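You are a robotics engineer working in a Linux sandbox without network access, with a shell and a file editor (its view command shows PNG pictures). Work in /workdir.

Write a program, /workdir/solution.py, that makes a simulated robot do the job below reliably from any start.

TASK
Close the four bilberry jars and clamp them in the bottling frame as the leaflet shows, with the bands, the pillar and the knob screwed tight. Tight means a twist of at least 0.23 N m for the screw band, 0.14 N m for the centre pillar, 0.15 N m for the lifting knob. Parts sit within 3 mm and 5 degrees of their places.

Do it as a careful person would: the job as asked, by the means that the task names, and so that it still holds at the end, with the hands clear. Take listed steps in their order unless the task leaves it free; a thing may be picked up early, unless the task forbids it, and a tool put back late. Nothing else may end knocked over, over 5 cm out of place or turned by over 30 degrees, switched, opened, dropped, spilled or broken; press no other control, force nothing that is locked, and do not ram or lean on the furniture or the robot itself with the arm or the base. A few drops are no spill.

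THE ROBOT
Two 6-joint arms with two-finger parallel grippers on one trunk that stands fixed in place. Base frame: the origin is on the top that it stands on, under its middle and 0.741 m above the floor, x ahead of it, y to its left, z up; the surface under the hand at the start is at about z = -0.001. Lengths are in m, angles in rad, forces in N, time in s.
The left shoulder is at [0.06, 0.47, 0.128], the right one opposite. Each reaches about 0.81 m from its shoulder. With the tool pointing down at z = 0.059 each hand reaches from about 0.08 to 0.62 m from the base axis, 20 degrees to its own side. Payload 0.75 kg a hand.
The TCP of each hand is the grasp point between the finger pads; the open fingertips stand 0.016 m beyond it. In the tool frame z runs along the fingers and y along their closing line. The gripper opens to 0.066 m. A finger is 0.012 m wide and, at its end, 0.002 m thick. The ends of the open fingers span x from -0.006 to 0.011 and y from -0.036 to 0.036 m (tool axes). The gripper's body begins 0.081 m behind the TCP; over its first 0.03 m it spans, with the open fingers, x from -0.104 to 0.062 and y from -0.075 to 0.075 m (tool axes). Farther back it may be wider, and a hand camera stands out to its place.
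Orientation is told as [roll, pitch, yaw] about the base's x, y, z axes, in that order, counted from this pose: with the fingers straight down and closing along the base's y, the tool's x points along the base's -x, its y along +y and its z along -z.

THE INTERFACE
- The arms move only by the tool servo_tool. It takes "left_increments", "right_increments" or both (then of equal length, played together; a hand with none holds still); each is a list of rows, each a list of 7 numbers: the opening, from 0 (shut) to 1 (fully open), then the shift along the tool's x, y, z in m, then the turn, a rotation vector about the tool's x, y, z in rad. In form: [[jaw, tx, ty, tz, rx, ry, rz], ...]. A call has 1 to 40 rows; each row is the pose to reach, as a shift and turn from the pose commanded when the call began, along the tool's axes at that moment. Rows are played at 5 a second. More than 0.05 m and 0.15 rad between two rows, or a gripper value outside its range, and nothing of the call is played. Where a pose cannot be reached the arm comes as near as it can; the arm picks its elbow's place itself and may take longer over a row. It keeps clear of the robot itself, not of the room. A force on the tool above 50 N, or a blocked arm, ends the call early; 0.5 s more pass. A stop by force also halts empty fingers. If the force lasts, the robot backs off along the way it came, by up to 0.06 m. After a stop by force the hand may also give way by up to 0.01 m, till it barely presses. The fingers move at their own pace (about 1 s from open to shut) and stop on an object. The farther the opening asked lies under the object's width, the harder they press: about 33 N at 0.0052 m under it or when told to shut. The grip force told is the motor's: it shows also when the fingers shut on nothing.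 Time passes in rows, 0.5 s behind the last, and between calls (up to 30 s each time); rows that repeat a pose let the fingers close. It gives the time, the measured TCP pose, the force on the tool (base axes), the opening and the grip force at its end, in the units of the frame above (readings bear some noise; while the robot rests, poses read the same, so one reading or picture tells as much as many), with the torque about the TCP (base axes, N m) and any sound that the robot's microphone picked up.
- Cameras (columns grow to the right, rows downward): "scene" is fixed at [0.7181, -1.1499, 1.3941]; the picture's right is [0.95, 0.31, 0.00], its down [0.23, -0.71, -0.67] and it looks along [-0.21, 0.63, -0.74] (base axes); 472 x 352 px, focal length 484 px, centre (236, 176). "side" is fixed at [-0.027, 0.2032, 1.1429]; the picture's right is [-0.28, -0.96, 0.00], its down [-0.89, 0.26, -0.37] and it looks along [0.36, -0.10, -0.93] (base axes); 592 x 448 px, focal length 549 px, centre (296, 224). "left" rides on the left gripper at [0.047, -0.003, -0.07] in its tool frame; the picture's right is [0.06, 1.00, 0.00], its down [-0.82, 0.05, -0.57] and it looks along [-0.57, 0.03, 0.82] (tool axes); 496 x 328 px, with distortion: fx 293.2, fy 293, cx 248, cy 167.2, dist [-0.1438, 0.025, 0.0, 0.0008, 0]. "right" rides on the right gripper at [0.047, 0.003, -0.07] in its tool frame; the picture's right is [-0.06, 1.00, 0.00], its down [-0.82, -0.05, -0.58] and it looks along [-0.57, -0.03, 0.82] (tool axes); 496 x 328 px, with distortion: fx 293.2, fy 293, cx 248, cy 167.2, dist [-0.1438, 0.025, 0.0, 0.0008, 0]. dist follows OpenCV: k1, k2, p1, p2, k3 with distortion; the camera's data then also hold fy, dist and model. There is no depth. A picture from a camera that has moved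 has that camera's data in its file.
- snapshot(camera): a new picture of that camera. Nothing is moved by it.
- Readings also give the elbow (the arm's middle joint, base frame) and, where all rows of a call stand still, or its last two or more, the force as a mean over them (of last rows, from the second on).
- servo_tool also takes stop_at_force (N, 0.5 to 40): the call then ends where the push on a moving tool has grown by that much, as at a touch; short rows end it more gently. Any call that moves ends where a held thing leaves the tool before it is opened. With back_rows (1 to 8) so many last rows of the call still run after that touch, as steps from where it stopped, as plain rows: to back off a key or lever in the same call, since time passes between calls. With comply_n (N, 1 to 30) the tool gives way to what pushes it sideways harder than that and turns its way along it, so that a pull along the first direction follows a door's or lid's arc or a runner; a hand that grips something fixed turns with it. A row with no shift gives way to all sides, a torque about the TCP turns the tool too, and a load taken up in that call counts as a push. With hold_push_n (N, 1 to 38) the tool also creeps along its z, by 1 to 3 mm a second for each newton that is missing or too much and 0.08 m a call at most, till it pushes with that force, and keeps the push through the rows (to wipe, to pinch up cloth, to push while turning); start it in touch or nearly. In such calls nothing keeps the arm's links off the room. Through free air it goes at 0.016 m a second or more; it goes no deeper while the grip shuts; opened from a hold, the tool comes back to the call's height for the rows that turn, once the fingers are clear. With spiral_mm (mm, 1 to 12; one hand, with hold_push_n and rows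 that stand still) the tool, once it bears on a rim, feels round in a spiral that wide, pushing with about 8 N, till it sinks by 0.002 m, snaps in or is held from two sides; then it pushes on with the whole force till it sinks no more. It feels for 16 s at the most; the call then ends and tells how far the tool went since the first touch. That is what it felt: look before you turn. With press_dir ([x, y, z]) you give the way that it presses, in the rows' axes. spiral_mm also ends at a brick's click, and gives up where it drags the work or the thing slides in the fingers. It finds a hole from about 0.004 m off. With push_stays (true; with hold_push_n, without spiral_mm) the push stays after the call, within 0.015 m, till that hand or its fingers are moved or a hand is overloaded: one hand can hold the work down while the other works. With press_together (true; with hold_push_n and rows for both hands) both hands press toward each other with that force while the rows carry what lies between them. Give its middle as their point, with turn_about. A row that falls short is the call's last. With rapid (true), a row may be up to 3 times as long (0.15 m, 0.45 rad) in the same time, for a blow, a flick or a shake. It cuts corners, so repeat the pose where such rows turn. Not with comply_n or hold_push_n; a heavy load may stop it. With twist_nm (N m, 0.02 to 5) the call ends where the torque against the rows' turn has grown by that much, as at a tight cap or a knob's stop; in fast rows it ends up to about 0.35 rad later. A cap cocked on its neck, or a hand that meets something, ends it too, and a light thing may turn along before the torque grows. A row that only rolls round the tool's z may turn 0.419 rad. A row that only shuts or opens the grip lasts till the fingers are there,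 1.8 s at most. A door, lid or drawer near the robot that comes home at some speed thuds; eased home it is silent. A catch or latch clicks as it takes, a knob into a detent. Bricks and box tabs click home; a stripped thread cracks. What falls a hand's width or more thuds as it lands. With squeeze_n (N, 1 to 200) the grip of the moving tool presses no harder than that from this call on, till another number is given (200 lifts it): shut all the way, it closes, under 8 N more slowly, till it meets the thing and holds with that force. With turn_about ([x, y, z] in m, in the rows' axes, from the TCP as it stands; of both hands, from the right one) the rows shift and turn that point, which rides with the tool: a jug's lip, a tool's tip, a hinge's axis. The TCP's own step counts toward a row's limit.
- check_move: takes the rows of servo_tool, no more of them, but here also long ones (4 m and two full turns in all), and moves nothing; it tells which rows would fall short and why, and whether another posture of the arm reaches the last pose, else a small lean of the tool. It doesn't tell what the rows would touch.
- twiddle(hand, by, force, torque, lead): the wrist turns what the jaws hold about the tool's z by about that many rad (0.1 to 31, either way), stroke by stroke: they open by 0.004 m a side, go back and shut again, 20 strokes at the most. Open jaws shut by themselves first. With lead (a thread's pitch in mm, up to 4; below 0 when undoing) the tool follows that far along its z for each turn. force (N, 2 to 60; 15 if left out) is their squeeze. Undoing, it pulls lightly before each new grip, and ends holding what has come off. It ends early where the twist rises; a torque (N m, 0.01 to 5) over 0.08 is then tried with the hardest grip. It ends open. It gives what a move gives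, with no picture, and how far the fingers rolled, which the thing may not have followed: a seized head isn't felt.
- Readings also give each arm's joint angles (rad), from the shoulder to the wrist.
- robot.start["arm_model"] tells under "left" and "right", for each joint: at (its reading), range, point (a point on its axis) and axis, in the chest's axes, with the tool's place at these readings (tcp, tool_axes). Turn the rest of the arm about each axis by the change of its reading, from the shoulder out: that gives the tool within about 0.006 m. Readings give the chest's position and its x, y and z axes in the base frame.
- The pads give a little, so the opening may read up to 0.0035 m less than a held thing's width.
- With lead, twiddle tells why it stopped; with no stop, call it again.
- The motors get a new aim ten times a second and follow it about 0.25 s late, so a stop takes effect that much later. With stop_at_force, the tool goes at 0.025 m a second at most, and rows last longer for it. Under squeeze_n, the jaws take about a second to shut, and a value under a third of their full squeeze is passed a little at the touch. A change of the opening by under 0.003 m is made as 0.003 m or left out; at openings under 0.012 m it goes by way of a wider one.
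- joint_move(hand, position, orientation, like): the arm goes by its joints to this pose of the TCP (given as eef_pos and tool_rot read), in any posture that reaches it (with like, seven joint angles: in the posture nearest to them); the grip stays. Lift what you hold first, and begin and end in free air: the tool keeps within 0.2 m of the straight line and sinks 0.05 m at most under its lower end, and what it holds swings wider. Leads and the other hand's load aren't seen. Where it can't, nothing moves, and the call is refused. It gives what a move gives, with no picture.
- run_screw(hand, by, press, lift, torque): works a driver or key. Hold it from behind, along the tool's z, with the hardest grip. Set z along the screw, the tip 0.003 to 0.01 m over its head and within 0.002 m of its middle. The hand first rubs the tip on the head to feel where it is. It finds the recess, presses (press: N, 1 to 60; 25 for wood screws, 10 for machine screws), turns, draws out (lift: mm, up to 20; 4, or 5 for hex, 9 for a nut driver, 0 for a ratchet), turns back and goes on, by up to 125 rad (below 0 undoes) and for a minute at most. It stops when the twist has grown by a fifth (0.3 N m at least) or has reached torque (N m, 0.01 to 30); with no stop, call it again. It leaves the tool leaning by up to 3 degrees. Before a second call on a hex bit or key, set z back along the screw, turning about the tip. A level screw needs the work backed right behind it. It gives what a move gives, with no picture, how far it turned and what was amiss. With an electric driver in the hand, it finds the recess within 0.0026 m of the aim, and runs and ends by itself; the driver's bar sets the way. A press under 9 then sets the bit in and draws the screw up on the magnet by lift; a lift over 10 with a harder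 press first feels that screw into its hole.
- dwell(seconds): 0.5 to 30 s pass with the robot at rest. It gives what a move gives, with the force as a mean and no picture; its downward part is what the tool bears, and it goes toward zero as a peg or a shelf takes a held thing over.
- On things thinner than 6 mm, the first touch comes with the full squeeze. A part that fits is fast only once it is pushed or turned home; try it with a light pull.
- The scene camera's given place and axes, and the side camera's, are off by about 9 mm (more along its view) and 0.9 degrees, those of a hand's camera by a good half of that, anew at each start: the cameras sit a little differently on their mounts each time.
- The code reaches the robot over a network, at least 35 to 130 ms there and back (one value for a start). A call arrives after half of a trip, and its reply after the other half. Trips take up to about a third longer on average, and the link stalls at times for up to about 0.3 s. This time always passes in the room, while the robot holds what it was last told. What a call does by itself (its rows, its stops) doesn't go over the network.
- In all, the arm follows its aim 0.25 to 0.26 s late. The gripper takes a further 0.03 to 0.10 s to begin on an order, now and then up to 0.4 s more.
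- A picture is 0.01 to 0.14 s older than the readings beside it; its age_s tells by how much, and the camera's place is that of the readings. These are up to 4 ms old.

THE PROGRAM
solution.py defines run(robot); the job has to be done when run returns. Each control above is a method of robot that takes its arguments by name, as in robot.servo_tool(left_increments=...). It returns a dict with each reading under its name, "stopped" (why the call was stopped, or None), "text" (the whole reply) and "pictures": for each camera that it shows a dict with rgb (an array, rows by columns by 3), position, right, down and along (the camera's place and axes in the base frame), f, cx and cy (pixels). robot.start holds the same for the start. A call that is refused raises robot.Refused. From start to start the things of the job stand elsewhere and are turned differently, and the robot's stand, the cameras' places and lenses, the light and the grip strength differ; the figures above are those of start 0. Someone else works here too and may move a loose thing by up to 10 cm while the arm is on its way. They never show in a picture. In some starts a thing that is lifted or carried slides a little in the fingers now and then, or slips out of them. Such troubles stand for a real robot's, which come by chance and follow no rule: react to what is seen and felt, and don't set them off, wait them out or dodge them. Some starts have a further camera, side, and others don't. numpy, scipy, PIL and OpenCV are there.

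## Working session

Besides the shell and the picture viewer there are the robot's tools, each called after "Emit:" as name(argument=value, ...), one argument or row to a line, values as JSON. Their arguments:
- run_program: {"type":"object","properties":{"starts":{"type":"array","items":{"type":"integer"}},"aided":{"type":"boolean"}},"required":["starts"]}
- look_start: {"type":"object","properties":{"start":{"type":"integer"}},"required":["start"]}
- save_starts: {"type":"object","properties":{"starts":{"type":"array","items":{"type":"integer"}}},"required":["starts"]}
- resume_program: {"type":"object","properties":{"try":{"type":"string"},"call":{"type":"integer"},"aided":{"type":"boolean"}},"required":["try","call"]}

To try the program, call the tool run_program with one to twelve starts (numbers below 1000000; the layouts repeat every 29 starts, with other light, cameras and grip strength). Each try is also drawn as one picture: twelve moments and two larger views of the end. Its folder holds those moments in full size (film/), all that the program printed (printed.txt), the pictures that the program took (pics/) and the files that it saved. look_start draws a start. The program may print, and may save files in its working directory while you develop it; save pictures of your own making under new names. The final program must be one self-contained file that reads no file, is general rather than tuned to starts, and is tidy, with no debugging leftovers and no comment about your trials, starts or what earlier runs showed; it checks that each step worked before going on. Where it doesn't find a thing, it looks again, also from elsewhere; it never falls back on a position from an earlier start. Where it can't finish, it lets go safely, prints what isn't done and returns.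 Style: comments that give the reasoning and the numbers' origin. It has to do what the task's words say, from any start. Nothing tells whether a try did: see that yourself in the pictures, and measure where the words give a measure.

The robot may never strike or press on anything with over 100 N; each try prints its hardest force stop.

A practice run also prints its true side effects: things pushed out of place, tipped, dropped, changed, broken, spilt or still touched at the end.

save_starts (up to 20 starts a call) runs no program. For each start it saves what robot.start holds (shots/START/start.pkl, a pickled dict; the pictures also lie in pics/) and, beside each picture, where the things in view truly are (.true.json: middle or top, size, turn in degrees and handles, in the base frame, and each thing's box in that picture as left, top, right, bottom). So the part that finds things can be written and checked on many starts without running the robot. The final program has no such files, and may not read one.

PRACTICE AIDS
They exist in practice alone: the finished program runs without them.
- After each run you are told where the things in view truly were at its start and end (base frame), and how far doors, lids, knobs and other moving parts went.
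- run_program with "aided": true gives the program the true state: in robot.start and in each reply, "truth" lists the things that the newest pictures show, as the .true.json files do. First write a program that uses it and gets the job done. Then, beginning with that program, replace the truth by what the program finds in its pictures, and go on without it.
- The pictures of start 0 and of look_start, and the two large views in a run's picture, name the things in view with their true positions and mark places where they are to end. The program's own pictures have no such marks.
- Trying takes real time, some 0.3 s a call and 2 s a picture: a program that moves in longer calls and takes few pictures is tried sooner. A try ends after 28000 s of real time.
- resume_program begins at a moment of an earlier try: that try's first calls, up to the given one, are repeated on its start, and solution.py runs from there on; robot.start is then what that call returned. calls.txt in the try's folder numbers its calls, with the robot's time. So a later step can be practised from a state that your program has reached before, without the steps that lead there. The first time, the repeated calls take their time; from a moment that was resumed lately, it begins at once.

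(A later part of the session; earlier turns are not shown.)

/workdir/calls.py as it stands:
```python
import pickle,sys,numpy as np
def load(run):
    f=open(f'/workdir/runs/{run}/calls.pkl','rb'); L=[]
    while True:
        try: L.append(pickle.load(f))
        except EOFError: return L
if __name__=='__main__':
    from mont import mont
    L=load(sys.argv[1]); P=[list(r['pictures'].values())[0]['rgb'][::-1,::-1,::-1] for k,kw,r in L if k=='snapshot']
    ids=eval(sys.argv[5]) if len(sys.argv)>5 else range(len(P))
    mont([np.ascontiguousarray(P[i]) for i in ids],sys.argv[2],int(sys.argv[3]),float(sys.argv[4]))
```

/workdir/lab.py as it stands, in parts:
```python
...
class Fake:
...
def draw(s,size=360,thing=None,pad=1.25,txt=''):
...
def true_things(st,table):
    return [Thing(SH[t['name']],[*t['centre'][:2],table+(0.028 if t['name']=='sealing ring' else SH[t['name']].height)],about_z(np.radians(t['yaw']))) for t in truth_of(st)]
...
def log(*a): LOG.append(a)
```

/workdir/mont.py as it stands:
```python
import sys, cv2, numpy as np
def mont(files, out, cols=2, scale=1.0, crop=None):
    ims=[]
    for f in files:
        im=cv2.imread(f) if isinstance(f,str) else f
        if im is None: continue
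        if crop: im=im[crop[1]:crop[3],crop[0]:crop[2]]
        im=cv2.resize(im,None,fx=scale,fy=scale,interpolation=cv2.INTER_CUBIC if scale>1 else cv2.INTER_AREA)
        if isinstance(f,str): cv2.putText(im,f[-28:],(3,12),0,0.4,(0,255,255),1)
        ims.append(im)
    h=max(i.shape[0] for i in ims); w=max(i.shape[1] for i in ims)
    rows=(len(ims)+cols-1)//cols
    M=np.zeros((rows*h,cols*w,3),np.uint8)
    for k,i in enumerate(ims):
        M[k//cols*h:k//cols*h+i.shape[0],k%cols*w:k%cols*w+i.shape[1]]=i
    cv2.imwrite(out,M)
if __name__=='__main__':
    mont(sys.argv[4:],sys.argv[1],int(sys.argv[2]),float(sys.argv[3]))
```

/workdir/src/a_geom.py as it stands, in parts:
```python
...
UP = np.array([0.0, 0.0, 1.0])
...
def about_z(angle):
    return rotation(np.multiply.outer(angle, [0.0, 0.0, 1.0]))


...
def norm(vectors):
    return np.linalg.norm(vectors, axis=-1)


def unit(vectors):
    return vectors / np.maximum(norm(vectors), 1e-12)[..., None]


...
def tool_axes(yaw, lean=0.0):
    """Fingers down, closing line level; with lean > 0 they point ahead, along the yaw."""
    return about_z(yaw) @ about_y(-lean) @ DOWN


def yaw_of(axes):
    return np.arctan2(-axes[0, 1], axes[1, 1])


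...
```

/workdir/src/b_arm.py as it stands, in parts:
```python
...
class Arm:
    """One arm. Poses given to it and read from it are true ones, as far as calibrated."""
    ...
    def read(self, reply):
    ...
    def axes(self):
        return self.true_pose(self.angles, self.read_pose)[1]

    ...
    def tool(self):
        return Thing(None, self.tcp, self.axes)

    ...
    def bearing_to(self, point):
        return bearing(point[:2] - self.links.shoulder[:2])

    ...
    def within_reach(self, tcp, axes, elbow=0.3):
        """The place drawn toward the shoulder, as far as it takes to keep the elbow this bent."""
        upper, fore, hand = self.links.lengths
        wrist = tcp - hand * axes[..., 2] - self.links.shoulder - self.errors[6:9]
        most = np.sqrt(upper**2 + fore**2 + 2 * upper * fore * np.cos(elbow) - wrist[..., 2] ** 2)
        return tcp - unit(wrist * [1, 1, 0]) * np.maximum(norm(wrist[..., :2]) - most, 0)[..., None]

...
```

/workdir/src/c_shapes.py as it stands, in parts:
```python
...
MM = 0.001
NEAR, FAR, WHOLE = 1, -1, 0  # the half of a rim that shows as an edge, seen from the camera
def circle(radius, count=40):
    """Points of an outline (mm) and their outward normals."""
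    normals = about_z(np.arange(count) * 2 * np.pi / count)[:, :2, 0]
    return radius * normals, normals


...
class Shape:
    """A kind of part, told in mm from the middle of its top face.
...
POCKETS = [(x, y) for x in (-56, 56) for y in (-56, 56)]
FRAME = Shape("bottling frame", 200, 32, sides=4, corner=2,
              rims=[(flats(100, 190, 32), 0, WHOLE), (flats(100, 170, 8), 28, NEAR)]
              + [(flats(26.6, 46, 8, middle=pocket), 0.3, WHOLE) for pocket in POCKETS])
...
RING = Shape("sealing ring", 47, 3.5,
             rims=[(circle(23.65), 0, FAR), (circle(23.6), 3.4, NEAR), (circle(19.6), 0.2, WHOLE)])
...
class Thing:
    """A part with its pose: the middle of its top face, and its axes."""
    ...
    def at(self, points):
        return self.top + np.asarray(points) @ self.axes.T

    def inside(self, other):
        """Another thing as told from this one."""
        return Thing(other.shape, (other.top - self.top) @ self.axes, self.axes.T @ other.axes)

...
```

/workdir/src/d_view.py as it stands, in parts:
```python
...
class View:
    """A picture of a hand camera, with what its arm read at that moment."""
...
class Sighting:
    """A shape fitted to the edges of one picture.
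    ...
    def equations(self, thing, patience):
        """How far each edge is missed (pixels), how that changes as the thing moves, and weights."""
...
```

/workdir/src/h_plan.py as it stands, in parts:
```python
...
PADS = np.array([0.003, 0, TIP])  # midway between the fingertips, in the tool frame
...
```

View /tmp/m.png

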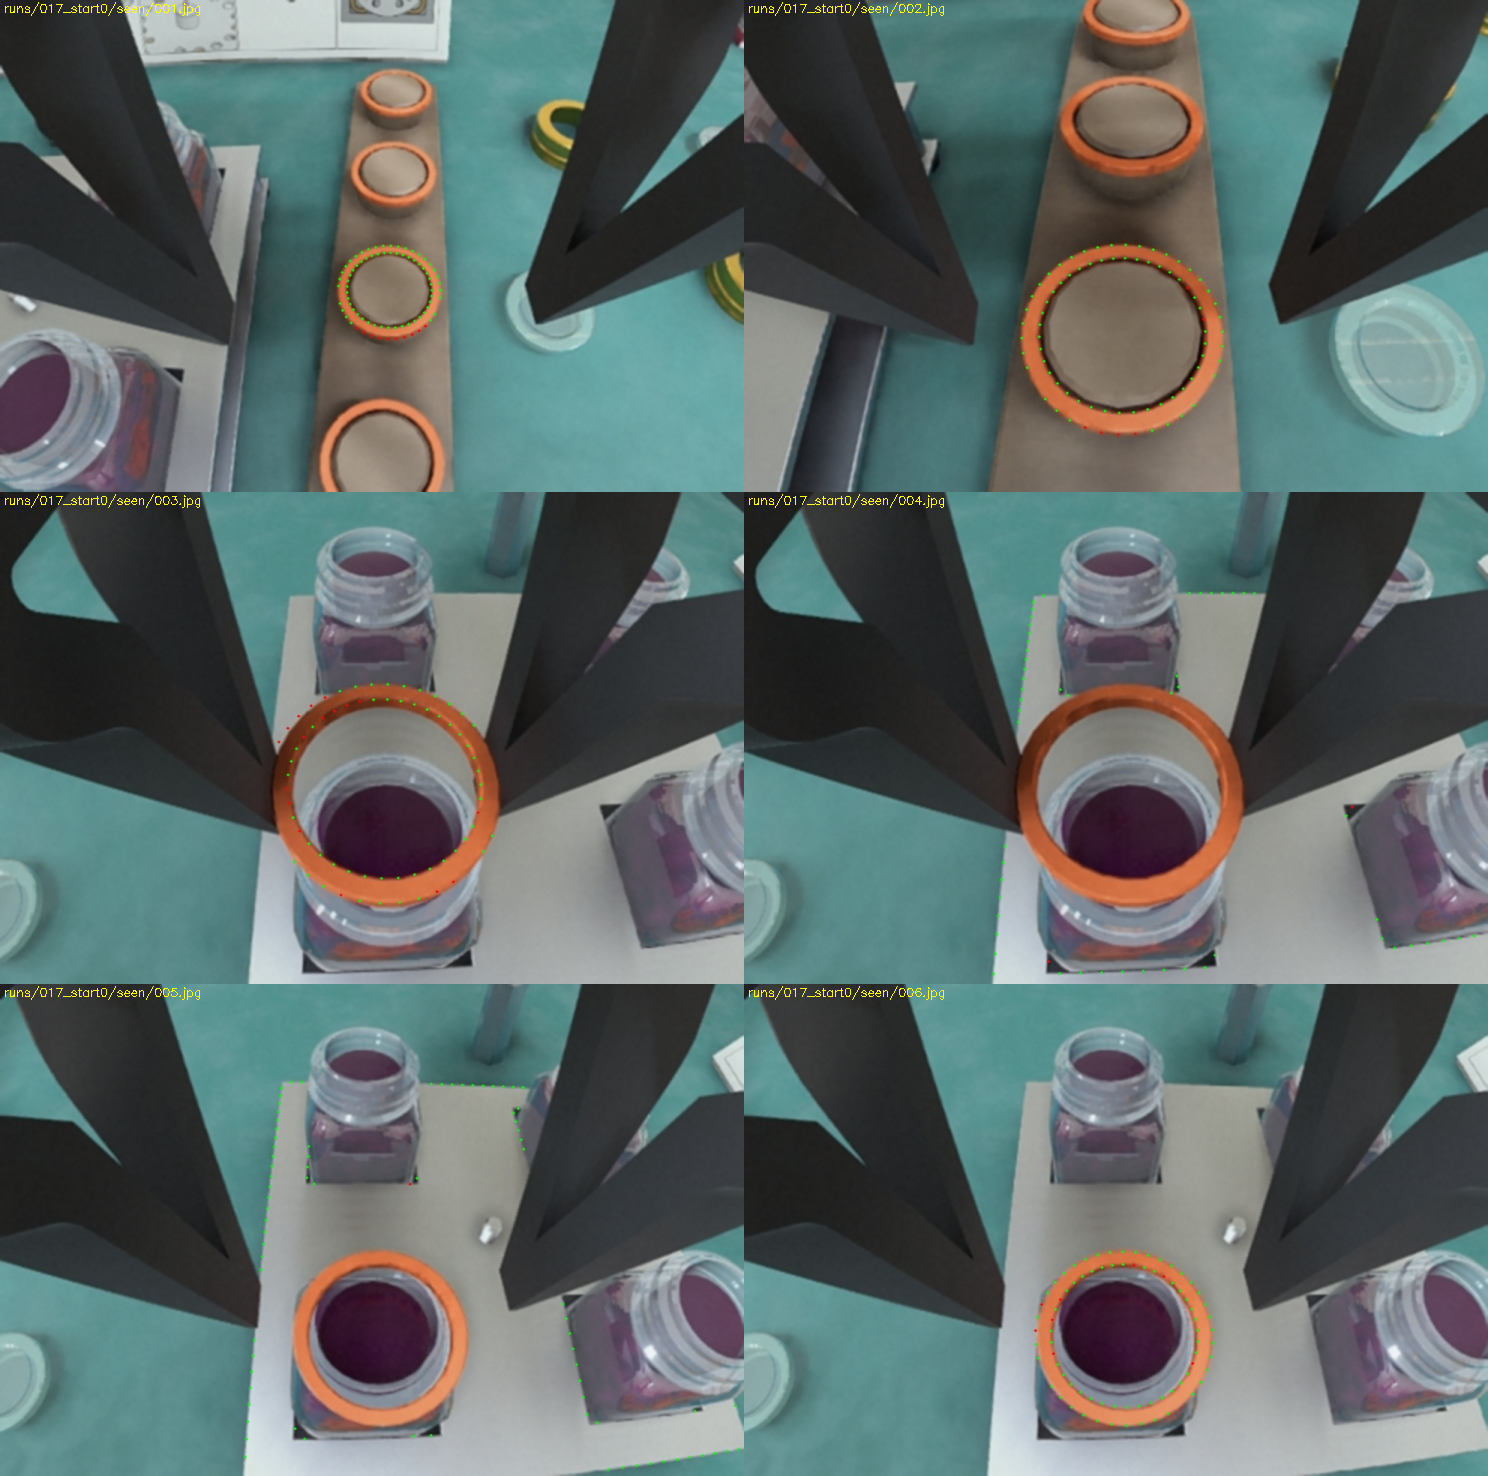

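```bash
cd /workdir && grep -v "stops so far" runs/017_start0/log.txt | grep -E "=====|shut|lifted|carried|TRUE  seal" | cut -c1-150; for r in 012 013 014 015 016; do echo $r; grep -v "stops so far" runs/${r}_start0/log.txt | grep -vE "SEE|  at |SAVED|servo_tool" | cut -c1-130 | head -14; done; ls runs/017_start0/film runs/003_start0 | head -40
```

```text
111 ===== sealing ring right lean 0 cost 13.24
119   shut [ 0.5  -0.4   1.72] [ 0.2 -0.5  3.7] 0.0446 9.4
121   lifted [  0.95   1.03 -44.4 ] [2.6 3.3 1.1] 0.0416 1
122 carried 0.0416 0.4 [2.5 2.1 4. ]
132    TRUE  sealing ring [0.297, -0.03, 0.087] [0.082, 0.093] yaw 1 tilt 7 [0.047, 0.047, 0.004]
132 ===== sealing ring right lean 0.1 cost 19.03
139   shut [ 0.07 -0.35  1.34] [-1.7 -2.1  3.1] 0.0442 9.1
141   lifted [ -5.32   0.43 -45.84] [-2.6 -4.5 -2.4] 0.0416 0
142 carried 0.0419 0.5 [2.6 4.  4.7]
151 ===== sealing ring right lean 0.2 cost 19.19
158   shut [1.15 0.97 1.86] [-2.5 -2.   4.6] 0.0446 10.1
160   lifted [ -8.35   1.19 -43.55] [-1.  -1.2 -1.3] 0.0416 1
161 carried 0.0416 0.9 [ 7.7 18.   2.8]
171 ===== sealing ring right lean 0.5 cost 33.89
179   shut [1.17 0.47 0.73] [-2.1 -1.1  0.4] 0.0429 31.8
180   lifted [-25.05   1.36 -42.76] [-1.2 -1.4 -6.4] 0.0413 26.6
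181 carried 0.0436 0.2 [6.3 9.2 3. ]
012
111 ===== sealing ring right lean 0 cost 4.916
119   shut [ 0.33 -1.07  1.05] [-1.5 -1.7  2.8] 0.0465 3.6
120 carried 0.0188 0.1 [-0.6 -1.7 -0.4]
121    TRUE  bottling frame [0.336, 0.041, 0.022] [-0.001, 0.045] yaw -77 tilt 0 [0.2, 0.2, 0.046]
121    TRUE  bilberry jar [0.378, 0.108, 0.046] [0.006, 0.087] yaw -167 tilt 0 [0.052, 0.052, 0.081]
121    TRUE  sealing ring [0.322, -0.124, 0.023] [0.005, 0.041] yaw -119 tilt 32 [0.047, 0.047, 0.004]
121    TRUE  glass disc [0.398, -0.201, 0.005] [-0.001, 0.011] yaw -79 tilt 0 [0.046, 0.046, 0.012]
121    TRUE  bilberry jar [0.294, -0.027, 0.046] [0.006, 0.087] yaw 103 tilt 0 [0.052, 0.052, 0.081]
121    TRUE  sealing ring [0.384, -0.121, 0.025] [0.023, 0.027] yaw -81 tilt 0 [0.047, 0.047, 0.004]
121    TRUE  glass disc [0.136, -0.07, 0.005] [-0.001, 0.011] yaw -42 tilt 0 [0.046, 0.046, 0.012]
121    TRUE  bilberry jar [0.269, 0.083, 0.046] [0.006, 0.087] yaw 103 tilt 0 [0.052, 0.052, 0.081]
121    TRUE  sealing ring [0.457, -0.11, 0.025] [0.023, 0.027] yaw -81 tilt 0 [0.047, 0.047, 0.004]
121    TRUE  glass disc [0.35, -0.382, 0.005] [-0.001, 0.011] yaw -72 tilt 0 [0.046, 0.046, 0.012]
121    TRUE  bilberry jar [0.404, -0.001, 0.046] [0.006, 0.087] yaw -76 tilt 0 [0.052, 0.052, 0.081]
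013
119   shut [1.52 1.52 0.9 ] [-1.  -2.7 -0.4] 0.0465 4.5
120 0.003 [-2.22  1.18  0.79] 0.0465 3.8 [ 2.7  2.8 -3.5]
121 0.006 [-0.15  1.35  6.94] 0.0459 4.3 [ 0.1 -0.6 -4.6]
122    TRUE  sealing ring [0.31, -0.128, 0.027] [0.024, 0.031] yaw -82 tilt 3 [0.047, 0.047, 0.004]
123 0.012 [-0.42  1.46 13.02] 0.0234 0.1 [0.6 1.  1.7]
124    TRUE  sealing ring [0.31, -0.129, 0.025] [0.023, 0.027] yaw -83 tilt 0 [0.047, 0.047, 0.004]
132   shut [ 0.88  2.14 -2.58] [-2.9 -3.1  0.7] 0.0462 7.5
133 0.003 [0.03 1.07 3.76] 0.0459 8.7 [ 1.6  0.8 -2.5]
134 0.006 [-0.98  0.8   5.39] 0.0449 7.3 [ 4.3  4.8 -2.3]
135    TRUE  sealing ring [0.384, -0.116, 0.028] [0.025, 0.032] yaw -87 tilt 3 [0.047, 0.047, 0.004]
136 0.012 [ 1.04  0.72 14.35] 0.0149 0.2 [-4.2 -4.2 -2.4]
137    TRUE  sealing ring [0.39, -0.107, 0.023] [0.004, 0.042] yaw -103 tilt 33 [0.047, 0.047, 0.004]
145   shut [ 0.68  2.32 -2.64] [-6.  -6.4 -0.3] 0.0455 18.2
146 0.003 [-0.04  2.77  6.33] 0.0208 13.4 [1.  0.2 0.3]
014
113 lag [-3.83 -1.43 -1.39  0.01 -1.66 -4.2 ] [ 0.53  0.46  1.47 -0.05  1.2  -0.01]
114 still   dc [0. 0. 0. 0. 0. 0.] dq [-0.2  0.1  0.6 -0.  -0.7 -0.2] dp [ 0.  -0.1  0.2]
115 still   dc [0. 0. 0. 0. 0. 0.] dq [-0.2  0.1  0.6 -0.  -0.7 -0.2] dp [ 0.  -0.1  0.2]
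116 jaw     dc [0. 0. 0. 0. 0. 0.] dq [-0.1  3.4  1.1 -1.2 -1.4  1.4] dp [ 0.2 -0.3  1.7]
117 jaw     dc [0. 0. 0. 0. 0. 0.] dq [-0.6  3.3  1.2 -1.2 -1.5  0.9] dp [ 0.2 -0.5  1.7]
118 jaw     dc [0. 0. 0. 0. 0. 0.] dq [ 0.   3.9  0.3 -3.4 -0.3  0.2] dp [ 0.1 -0.6  1.7]
119 .02     dc [ 0.   0.   0.  -0.  -0.1  0. ] dq [ 0.   3.9  0.3 -3.4 -0.3  0.2] dp [ 0.1 -0.6  1.7]
120 .02     dc [ 0.   0.   0.1 -0.  -0.1  0. ] dq [ 0.   3.9  0.3 -3.4 -0.3  0.2] dp [ 0.1 -0.6  1.7]
121 .02     dc [ 0.   0.1  0.1 -0.  -0.2  0. ] dq [ 0.   3.9  0.3 -3.4 -0.3  0.2] dp [ 0.1 -0.6  1.7]
122 .02     dc [ 0.   0.1  0.1 -0.  -0.2  0. ] dq [ 0.   3.9  0.3 -3.4 -0.3  0.2] dp [ 0.1 -0.6  1.7]
123 .5      dc [ 0.   0.7  1.1 -0.  -1.7  0.1] dq [-0.1  4.2 -0.1 -3.4 -0.2  0.1] dp [ 0.  -0.7  1.7]
124 .5      dc [ 0.   1.2  2.  -0.1 -3.2  0.2] dq [ 0.4  4.3  3.3 -3.4 -3.7  0.8] dp [ 0.4 -0.5  2.7]
125 .5      dc [ 0.   1.8  2.9 -0.1 -4.7  0.3] dq [ 0.2  4.2  3.5 -3.4 -3.7  0.6] dp [ 0.4 -0.6  2.7]
126 .5      dc [ 0.   2.4  3.9 -0.1 -6.2  0.3] dq [ 0.2  4.2  3.5 -3.4 -3.7  0.6] dp [ 0.4 -0.6  2.7]
015
119 0.04 12 [ 1.   0.  -0.  -0.1 -0.  -0. ]
125 0.09 12 [ 0. -0.  0.  0. -0.  0.]
131 0.19 12 [ 0.   0.  -0.1  0.  -0.   0. ]
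137 0.39 12 [ 0.9  0.   0.1 -2.   0.9  0.1]
143 0.9 12 [-0.1  0.2 -0.2  0.2 -1.3  1.2]
149 0.19 1 [-0.  0.  0.  0.  0.  0.]
155 0.9 1 [ 0.  0.  0.  0. -0. -0.]
161 3 1 [-0.   0.  -0.1  0.   0.   0. ]
168   shut [-1.07 -1.61  1.05] [-1.3 -1.7  0.1] 0.0469 1.4
169 0.008 [0.35 0.43 6.8 ] 0.0462 3.6 [-0.4 -1.4 -0.4]
170    TRUE  sealing ring [0.312, -0.132, 0.027] [0.025, 0.03] yaw -82 tilt 1 [0.047, 0.047, 0.004]
171 0.03 [ 2.87  4.35 21.68] 0.0452 0 [-0.6 -2.9  0.5]
172    TRUE  sealing ring [0.317, -0.126, 0.023] [0.003, 0.043] yaw -79 tilt 34 [0.047, 0.047, 0.004]
174 [0.87 1.59 4.59]
016
118 0.19 10 [ 0.1 -1.4  2.1] [ 0.5 -0.2  1.3] [-0.4 -0.   2.2] [ 1.2 -0.2  3.7] [-0.7  0.   1.3]
123 0.05 20 [-0.2  0.2  1. ] [-0.  -0.1  0.7] [-0.2 -0.   0. ] [-0.3 -0.1  2. ] [0.4 0.2 0.9]
128 0.1 10 [0.  0.1 0.5] [-0.  -0.1  0.5] [-0.4  0.1  1.4] [0.4 0.  1.7] [-0.6  0.   1.4]
133 0.39 5 [-0.9 -0.3  0.9] [0.5 0.  1.8] [0.5 0.  2. ] [-0.2  0.1  1.5] [ 0.3 -0.1  1.8]
138 2 1 [-0.5 -0.1  1.4] [-0.6 -0.   1.8] [-0.1  0.1  2.3] [0.2 0.2 2.2] [ 0.1 -0.3  1.4]
145   shut [-0.15  0.47 -0.75] [2.4 2.5 4.9] 0.0465 4.7
146 0.004 [1.7  1.32 4.59] 0.0465 4.7 [-1.2 -1.3  0.5]
147    TRUE  sealing ring [0.312, -0.129, 0.028] [0.025, 0.031] yaw -81 tilt 2 [0.047, 0.047, 0.004]
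148 0.008 [ 1.61  2.35 13.29] 0.0452 0.2 [-1.3 -3.1 -0.5]
149    TRUE  sealing ring [0.312, -0.128, 0.031] [0.027, 0.034] yaw -82 tilt 3 [0.047, 0.047, 0.004]
150 0.03 [ 1.77  3.81 35.65] 0.0449 0 [-1.1 -0.7 -5. ]
151    TRUE  sealing ring [0.318, -0.127, 0.023] [0.004, 0.042] yaw -91 tilt 33 [0.047, 0.047, 0.004]
153 [0.91 2.88 6.07]
161   shut [1.54 0.59 0.36] [-6.4 -6.8  1.3] 0.0459 12.8
runs/003_start0:
calls.txt
film
film.png
pics
printed.txt
solution.py

runs/017_start0/film:
00_194s.png
01_206s.png
02_221s.png
03_237s.png
04_249s.png
05_265s.png
06_265s.png
07_280s.png
08_295s.png
09_311s.png
10_328s.png
11_329s.png
```

```bash
cd /workdir && python3 -c "
import cv2,numpy as np
from mont import mont
from calls import load
L=load('017_start0'); P=[list(r['pictures'].values())[0]['rgb'][::-1,::-1,::-1] for k,kw,r in L if k=='snapshot']
print(len(P))
mont([np.ascontiguousarray(P[i][:,100:420]) for i in (6,7,10,11,14,15)],'/tmp/m.png',3,1.6)
"
```

```text
16
```

View /tmp/m.png

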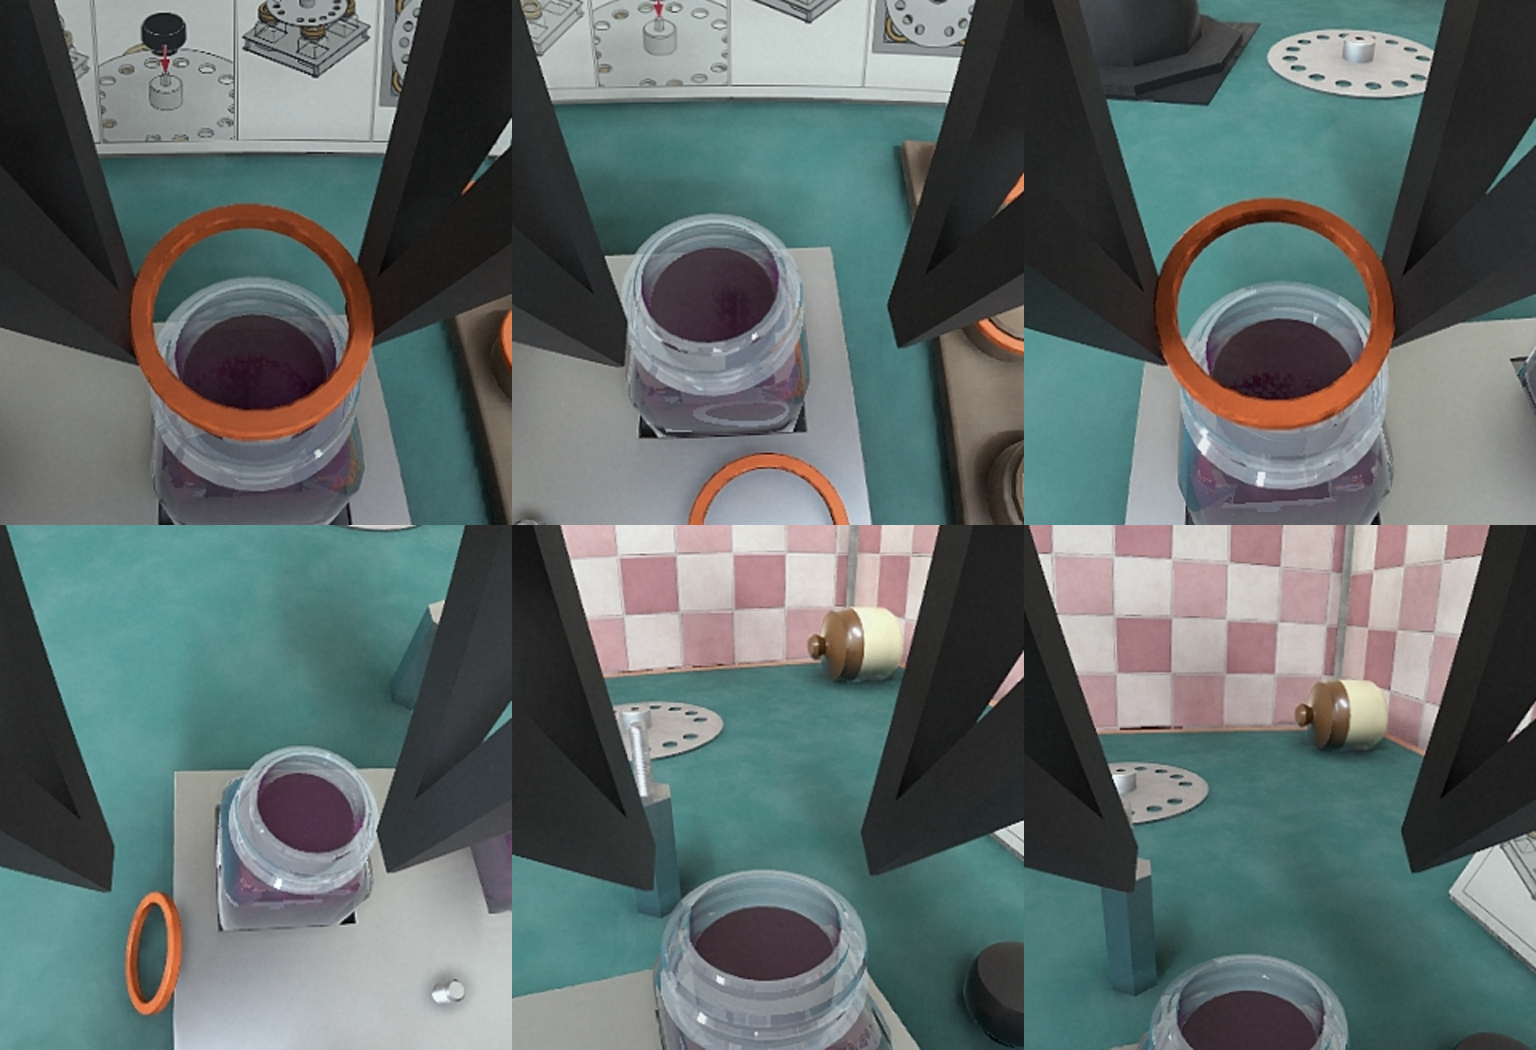

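```bash
cd /workdir && cat >> lab.py <<'E'
def seen_of(run):
    L=load(run); f=open(f'/workdir/runs/{run}/seen/all.pkl','rb'); S=[]
    while True:
        try: S.append(pickle.load(f))
        except EOFError: break
    rb=Fake(pickle.load(open('/workdir/shots/0/start.pkl','rb'))); off=int(open(f'/workdir/runs/{run}/log.txt').read(4)) if 'arm_model' not in L[0][2] or L[0][2].get('time',0)>0 else 0
    for s in S:
        r=L[s['call']-off][2]; a=Arm(rb,s['arm']); a.errors=s['errors']; a.angles=s['angles']; a.read_pose=s['read_pose']; a.width=s['width']
        s['arm_']=a; s['pic']=r['pictures'][s['arm']]; s['truth']=r.get('truth')
    return S
def view_of(s):
    v=View(s['arm_'],s['pic']); v.rgb=s['pic']['rgb']; return v
E
cat > /tmp/a.py <<'E'
from lab import *
S=seen_of('017_start0'); ims=[]
for s in S:
    if s['txt']!='held': continue
    v=view_of(s); T=Thing(None,v.tcp,v.tool)
    for t in s['truth']:
        if t['name']=='sealing ring' and norm(np.array(t['centre'])-v.tcp)<.04: print('TRUE',(np.array(t['centre'])-v.tcp)@v.tool*1e3,t['tilt'],t['size'],t['foot_top_z'],'tool lean',np.degrees(np.arccos(-v.tool[2,2])))
    R=[]
    for sx in (1,1.02,1.04,1.06):
      for sy in (.92,.94,.96,.98,1):
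        def el(r): 
            p,n=circle(r); return p*[sx,sy],unit(n*[sy,sx])
        sh=Shape('o',47,3.5,rims=[(el(23.65), 0, FAR), (el(23.6), 3.4, NEAR), (el(19.6), 0.2, WHOLE)])
        g=Thing(sh,s['gtop'],about_z(yaw_of(v.tool)))
        q=Sighting(v,g,[.002,.0005,.003,.05,.12,0],axes=v.tool)
        if q.support: m,_,w=q.equations(q.thing,.4); R.append((w.sum()/len(w),sx,sy,q))
    R.sort(key=lambda e:-e[0])
    for w,sx,sy,q in R[:3]: h=T.inside(q.thing); print('  %.2f'%w,sx,sy,'%.2f'%q.support,h.top*1e3,'guess',T.inside(q.guess).top*1e3,'tilt',q.thing.axes[:,2]@about_z(yaw_of(v.tool)))
    if R: ims.append(draw(R[0][3],500))
mont(ims[:3],'/tmp/m.png',3)
E
PYTHONPATH=. python3 /tmp/a.py
```

```text
Traceback (most recent call last):
  File "/tmp/a.py", line 1, in <module>
    from lab import *
  File "/workdir/lab.py", line 3, in <module>
    exec(''.join(open(f).read() for f in sorted(glob.glob('/workdir/src/*.py'))))
    ~~~~^^^^^^^^^^^^^^^^^^^^^^^^^^^^^^^^^^^^^^^^^^^^^^^^^^^^^^^^^^^^^^^^^^^^^^^^^
  File "<string>", line 17, in <module>
ModuleNotFoundError: No module named 'cv2'
```

View /tmp/m.png

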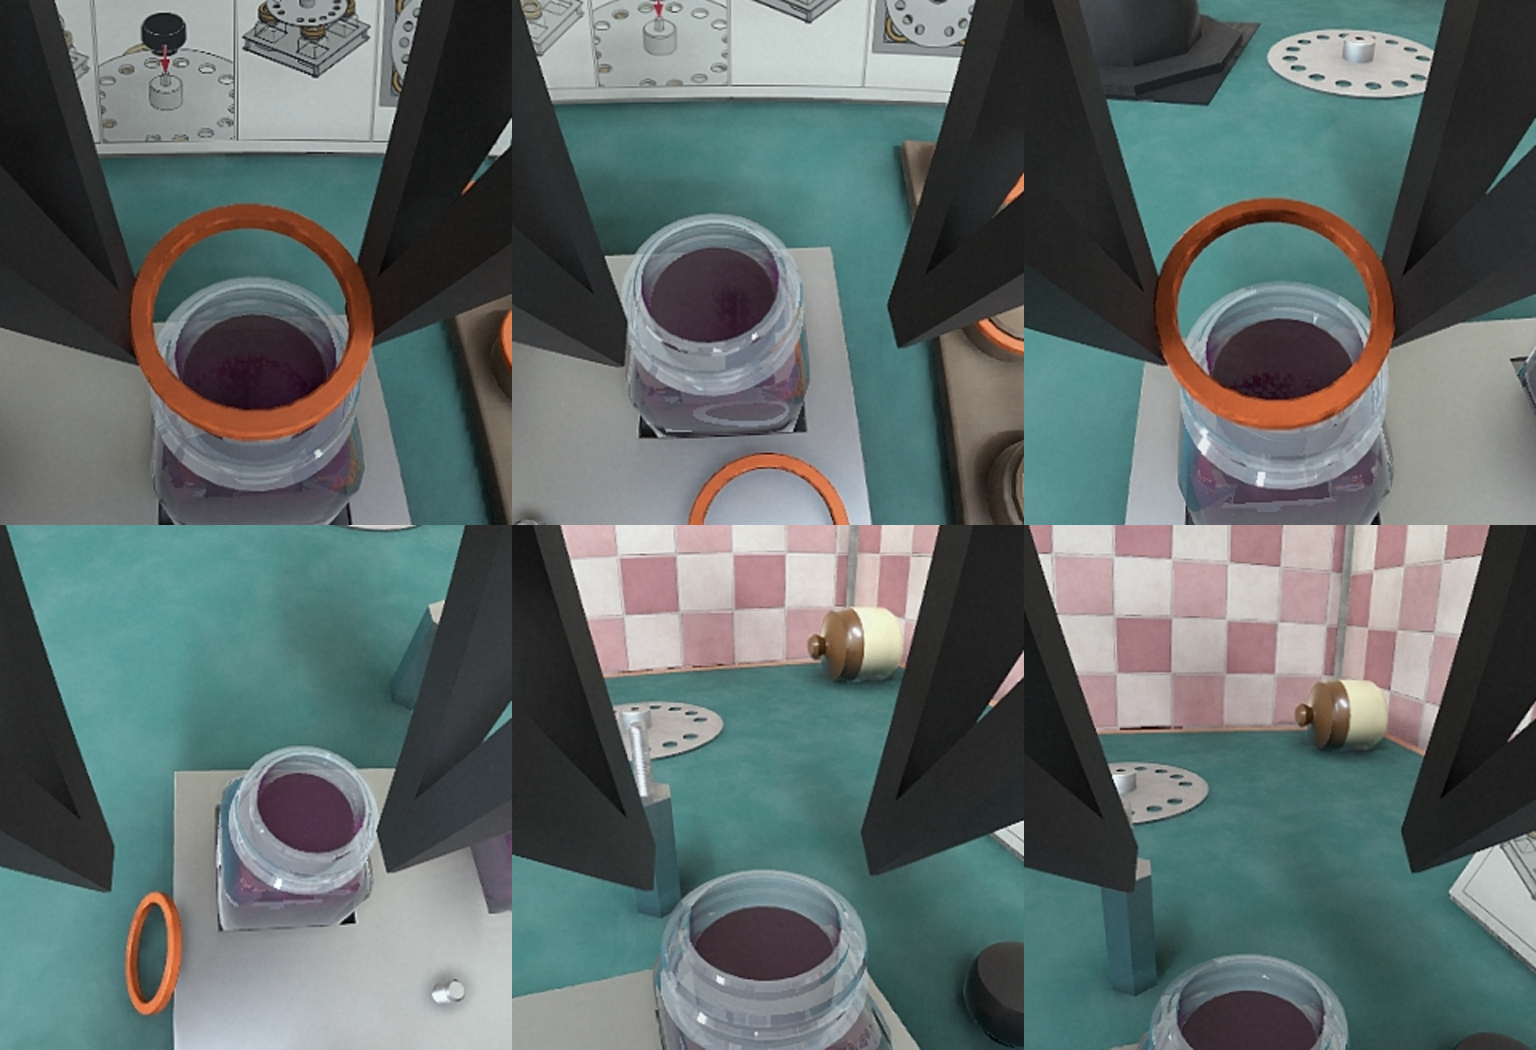

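```bash
cd /workdir; python3 - < /tmp/a.py
```

```text
TRUE [ 6.2  -1.47  4.39] 0 [0.047, 0.047, 0.004] [0.106, 0.11] tool lean 0.1464983287038633
  1.53 1.06 0.96 0.88 [ 1.28 -0.28  6.84] guess [ 2.5  -0.    2.27] tilt [0.04 0.   1.  ]
  1.53 1 0.92 0.85 [ 3.26 -0.07  3.54] guess [ 2.5  -0.    2.27] tilt [0.01 0.   1.  ]
  1.52 1.06 0.98 0.85 [ 0.74 -0.34  8.23] guess [ 2.5  -0.    2.27] tilt [0.01 0.01 1.  ]
TRUE [ 1.29 -1.4   4.12] 6 [0.047, 0.047, 0.004] [0.099, 0.109] tool lean 5.759850166986813
  1.53 1.04 0.96 0.82 [ 1.37 -0.31  6.33] guess [1.73 0.   2.72] tilt [-0.08 -0.    1.  ]
  1.51 1.06 0.98 0.82 [ 0.57 -0.43  7.81] guess [1.73 0.   2.72] tilt [-0.08 -0.01  1.  ]
  1.49 1 0.92 0.81 [ 3.02 -0.1   3.29] guess [1.73 0.   2.72] tilt [-0.08 -0.    1.  ]
TRUE [ 3.2 -2.2  3.4] 11 [0.047, 0.047, 0.004] [0.097, 0.112] tool lean 11.082831702469171
  1.44 1.04 0.96 0.75 [-0.42 -0.28  6.47] guess [-0.52  0.    2.38] tilt [-0.17  0.    0.99]
  1.44 1.06 0.98 0.74 [-1.28 -0.39  8.  ] guess [-0.52  0.    2.38] tilt [-0.17  0.    0.98]
  1.43 1 0.92 0.76 [ 1.31 -0.07  3.41] guess [-0.52  0.    2.38] tilt [-0.17  0.    0.99]
  0.33 1 0.96 0.26 [-3.8  -0.48 -0.92] guess [-3.92  0.    4.75] tilt [-0.07 -0.02  1.  ]
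  0.31 1.04 0.94 0.19 [-2.73 -0.41  0.49] guess [-3.92  0.    4.75] tilt [-0.1   0.04  0.99]
  0.31 1.02 0.94 0.19 [-2.44 -0.34  0.13] guess [-3.92  0.    4.75] tilt [-0.11  0.04  0.99]
```

```bash
cd /workdir && cat /tmp/p.py | head -40; cat > /tmp/a.py <<'E'
from lab import *
for st in range(29):
    rb=Fake(pickle.load(open(f'shots/{st}/start.pkl','rb'))); arms=[Arm(rb,n) for n in('left','right')]
    T=true_things(st,0.0); fr=[t for t in T if t.shape is FRAME][0]
    def ml(a,p):
        for l in np.arange(0,1.21,.05):
            R=tool_axes(a.bearing_to(p),l); tcp=p+.012*UP-R@(PADS-[0,0,.008])
            if norm(a.within_reach(tcp,R,.25)-tcp)<1e-6: return l
        return 9
    P=[fr.at([x*MM,y*MM,.056]) for x,y in POCKETS]; Q=[t.top for t in T if t.shape is RING]
    f=lambda L:' '.join('%3d/%-3d'%tuple(round(100*ml(a,p)) for a in arms) for p in L)
    print('%2d'%st,'jars',f(P),'| pegs',f(Q),'| mid',f([fr.at([0,0,.1])]))
E
python3 - < /tmp/a.py
```

```text
exec(open('lab.py').read())
def lean_of(R): return np.arccos(np.clip(-R[2,2],-1,1))
for st in range(29):
    rb=Fake(pickle.load(open(f'shots/{st}/start.pkl','rb'))); arms=[Arm(rb,n) for n in('left','right')]; S=Scene(arms); S.room=np.ones(GRID.shape[:2])
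    T=true_things(st,0); S.frame=[t for t in T if t.shape is FRAME][0]; S.loose=[t for t in T if t is not S.frame]; o=[]; t0=time.time()
    for sh,z in((JAR,.053),(RING,.0565),(DISC,.0615),(BAND,.07),(PLATE,.085)):
        P=[t for t in S.loose if t.shape is sh]; G=[Thing(sh,S.frame.at([x*MM,y*MM,z]),S.frame.axes) for x,y in (POCKETS if sh is not PLATE else [(0,0)])]
        L=[[min((best_leg(S,a,p,g) for a in arms),key=lambda l:l.cost) for g in G] for p in P]
        pm=min(itertools.permutations(range(len(G)),len(P)),key=lambda pm:sum(min(L[i][j].cost,1e3) for i,j in enumerate(pm)))
        o.append(' '.join('%s%d/%-3.0f'%(L[i][j].arm.name[0],round(10*lean_of(L[i][j].take)),L[i][j].cost) for i,j in enumerate(pm)))
        S.loose=[t for t in S.loose if t.shape is not sh]; S.fitted+=G
    print('%2d'%st,'| '.join(o))
print(time.time()-t0)
 0 jars   0/15    0/45    0/0     5/10  | pegs  35/0    45/0    60/0    80/10  | mid   0/15 
 1 jars   0/50    0/5     0/25    0/0   | pegs   0/0    15/0    35/0    55/0   | mid   0/20 
 2 jars   0/0     0/25   25/0    40/0   | pegs  60/0    70/0    90/0   115/0   | mid  15/0  
 3 jars   0/0     0/25   15/0    30/0   | pegs  50/0    60/0    80/0   100/0   | mid   0/0  
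 4 jars   0/25    0/35    0/0     0/0   | pegs  20/0    35/0    55/0    85/0   | mid   0/10 
 5 jars   0/55    0/70    0/5     0/20  | pegs   0/0     0/0     5/0    25/0   | mid   0/40 
 6 jars   0/35    0/60    0/0     0/20  | pegs  15/0    25/0    45/0    65/15  | mid   0/35 
 7 jars   0/0     0/15   15/0    30/0   | pegs  60/0    65/0    75/0    95/0   | mid   0/0  
 8 jars   0/35    0/60    0/0     0/15  | pegs  30/0    40/0    50/0    70/25  | mid   0/30 
 9 jars   0/10    0/25    0/0    20/0   | pegs  20/0    35/0    55/0    85/0   | mid   0/0  
10 jars   0/10    0/35    0/0     0/0   | pegs  15/0    25/0    45/0    65/15  | mid   0/10 
11 jars   0/15    0/45    0/0     0/5   | pegs  20/0    30/0    45/0    60/20  | mid   0/15 
12 jars   0/20    0/40    0/0    20/0   | pegs  65/0    75/0    90/0   115/0   | mid   0/15 
13 jars   0/15    0/25    0/0    15/0   | pegs  25/0    45/0    70/0   105/0   | mid   0/0  
14 jars   0/45    0/55    0/0     5/10  | pegs   0/0    15/0    40/0    70/0   | mid   0/30 
15 jars   0/50    0/80    0/5     0/35  | pegs   5/0    20/0    40/0    65/25  | mid   0/45 
16 jars   0/65    0/70    0/10    0/15  | pegs   0/0    10/0    30/0    55/0   | mid   0/45 
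17 jars   0/30    0/60    0/0     0/15  | pegs  35/0    55/0    75/0   105/0   | mid   0/30 
18 jars   0/0     0/35    0/0     0/45  | pegs   0/0    10/0    30/0    50/0   | mid   0/25 
19 jars   0/15    0/45    0/0     0/5   | pegs  20/0    30/0    45/0    65/15  | mid   0/15 
20 jars   0/10    0/25    0/0    20/0   | pegs  45/0    60/0    80/0   110/0   | mid   0/0  
21 jars   0/70    0/75    0/15    0/25  | pegs   0/0     0/0     0/0    25/0   | mid   0/50 
22 jars   0/25    0/45    0/0    25/5   | pegs  40/0    55/0    75/0   110/5   | mid   0/20 
23 jars   0/15    0/35    0/0    35/0   | pegs  30/0    45/0    70/0   100/0   | mid   5/10 
24 jars   0/60    0/10    0/50    0/0   | pegs   0/0    10/0    30/0    55/0   | mid   0/35 
25 jars   0/30    0/55    0/0    10/10  | pegs  25/0    40/0    55/0    80/0   | mid   0/25 
26 jars   0/30    0/50    0/0    30/5   | pegs  35/0    45/0    65/0    90/0   | mid   0/25 
27 jars   0/65    0/65    0/15    0/10  | pegs   0/0     0/0     0/0     0/0   | mid   0/45 
28 jars   0/85    0/30    0/80    0/25  | pegs   0/0     5/0    30/0    55/5   | mid   0/60 
```

```bash
cd /workdir && cat > /tmp/a.py <<'E'
from lab import *
L=load('017_start0')
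for i in list(range(119,123))+list(range(177,183)):
    k,kw,r=L[i-111]
    print(i,k,{a:(b if not isinstance(b,list) else (len(b),np.round(b[-1],3) if a.endswith('ments') else '')) for a,b in kw.items()},r.get('time'),r.get('right_gripper_width'),r.get('right_grasp_force'),[(t['centre'],t['tilt']) for t in r.get('truth') or [] if t['name']=='sealing ring'][:2])
print(L[1][2]['text'][-600:])
E
python3 - < /tmp/a.py; python3 mont.py /tmp/m.png 2 0.6 runs/017_start0/seen/0{19,20}.jpg runs/017_start0/film/09*.png runs/017_start0/film/11*.png
```

```text
119 servo_tool {'right_increments': (2, array([0.65, 0.  , 0.  , 0.  , 0.  , 0.  , 0.  ])), 'squeeze_n': 200} 212.9 0.0446 9.4 [([0.311, -0.131, 0.025], 0), ([0.384, -0.121, 0.025], 0)]
120 servo_tool {'right_increments': (4, array([ 0.65, -0.01,  0.  , -0.07, -0.02, -0.04,  0.01])), 'squeeze_n': 200} 214.6 0.0416 0.6 [([0.311, -0.132, 0.025], 0), ([0.384, -0.12, 0.069], 0)]
121 joint_move {'hand': 'right', 'position': (3, ''), 'orientation': (3, '')} 215.3 0.0416 1.0 [([0.311, -0.132, 0.025], 0), ([0.384, -0.12, 0.069], 0)]
122 servo_tool {'right_increments': (24, array([ 0.65,  0.06,  0.12, -0.03, -0.01,  0.  , -1.57])), 'squeeze_n': 200} 220.8 0.0416 0.4 [([0.311, -0.132, 0.025], 0), ([0.293, -0.026, 0.108], 0)]
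177 servo_tool {'right_increments': (3, array([ 1.  ,  0.01,  0.  ,  0.01, -0.  , -0.01, -0.01])), 'squeeze_n': 200} 306.8 0.0653 0.0 [([0.356, -0.027, 0.035], 180), ([0.301, -0.032, 0.087], 7)]
178 servo_tool {'right_increments': (3, array([ 1.  ,  0.  ,  0.  ,  0.  , -0.  , -0.  ,  0.01])), 'squeeze_n': 200} 307.9 0.0653 0.1 [([0.356, -0.027, 0.035], 180), ([0.301, -0.032, 0.087], 7)]
179 servo_tool {'right_increments': (2, array([0.65, 0.  , 0.  , 0.  , 0.  , 0.  , 0.  ])), 'squeeze_n': 200} 309.8 0.0429 31.8 [([0.356, -0.027, 0.035], 180), ([0.301, -0.032, 0.087], 7)]
180 servo_tool {'right_increments': (4, array([ 0.65, -0.04, -0.01, -0.06,  0.  , -0.05,  0.01])), 'squeeze_n': 200} 311.2 0.0413 26.6 [([0.356, -0.027, 0.035], 180), ([0.301, -0.032, 0.087], 7)]
181 servo_tool {'right_increments': (20, array([ 0.65,  0.  ,  0.25, -0.03, -0.5 ,  0.  , -0.89])), 'squeeze_n': 200} 315.8 0.0436 0.2 [([0.356, -0.027, 0.035], 180), ([0.301, -0.032, 0.087], 7)]
182 snapshot {'camera': 'right'} None None None [([0.356, -0.027, 0.035], 180), ([0.301, -0.032, 0.087], 7)]
: [0.002, -0.429, 0.0, 1.758, -0.016, 1.894, -0.03]
left_elbow: [-0.0109, 0.4701, 0.4259]
right_eef_pos: [0.2625, -0.4797, 0.2962]
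right_tool_rot: [-0.04, 0.087, 0.017]
right_wrist_force: [5.6, 1.3, 3.4]
right_mean force: [5.97, 0.73, 4.03]
right_moment: [0.02, -0.18, -0.04]
right_gripper_width: 0.066
right_grasp_force: 0.0
right_joint angles: [-0.005, -0.435, 0.0, 1.77, -0.045, 1.892, -0.037]
right_elbow: [-0.0121, -0.4702, 0.4248]
left joints allow a turn about the tool's z of: [2.967, -2.967]
chest position: [-0.0, -0.0, 0.128]
chest axes: [[1.0, 0.0, 0.0], [0.0, 1.0, 0.0], [0.0, 0.0, 1.0]]
```

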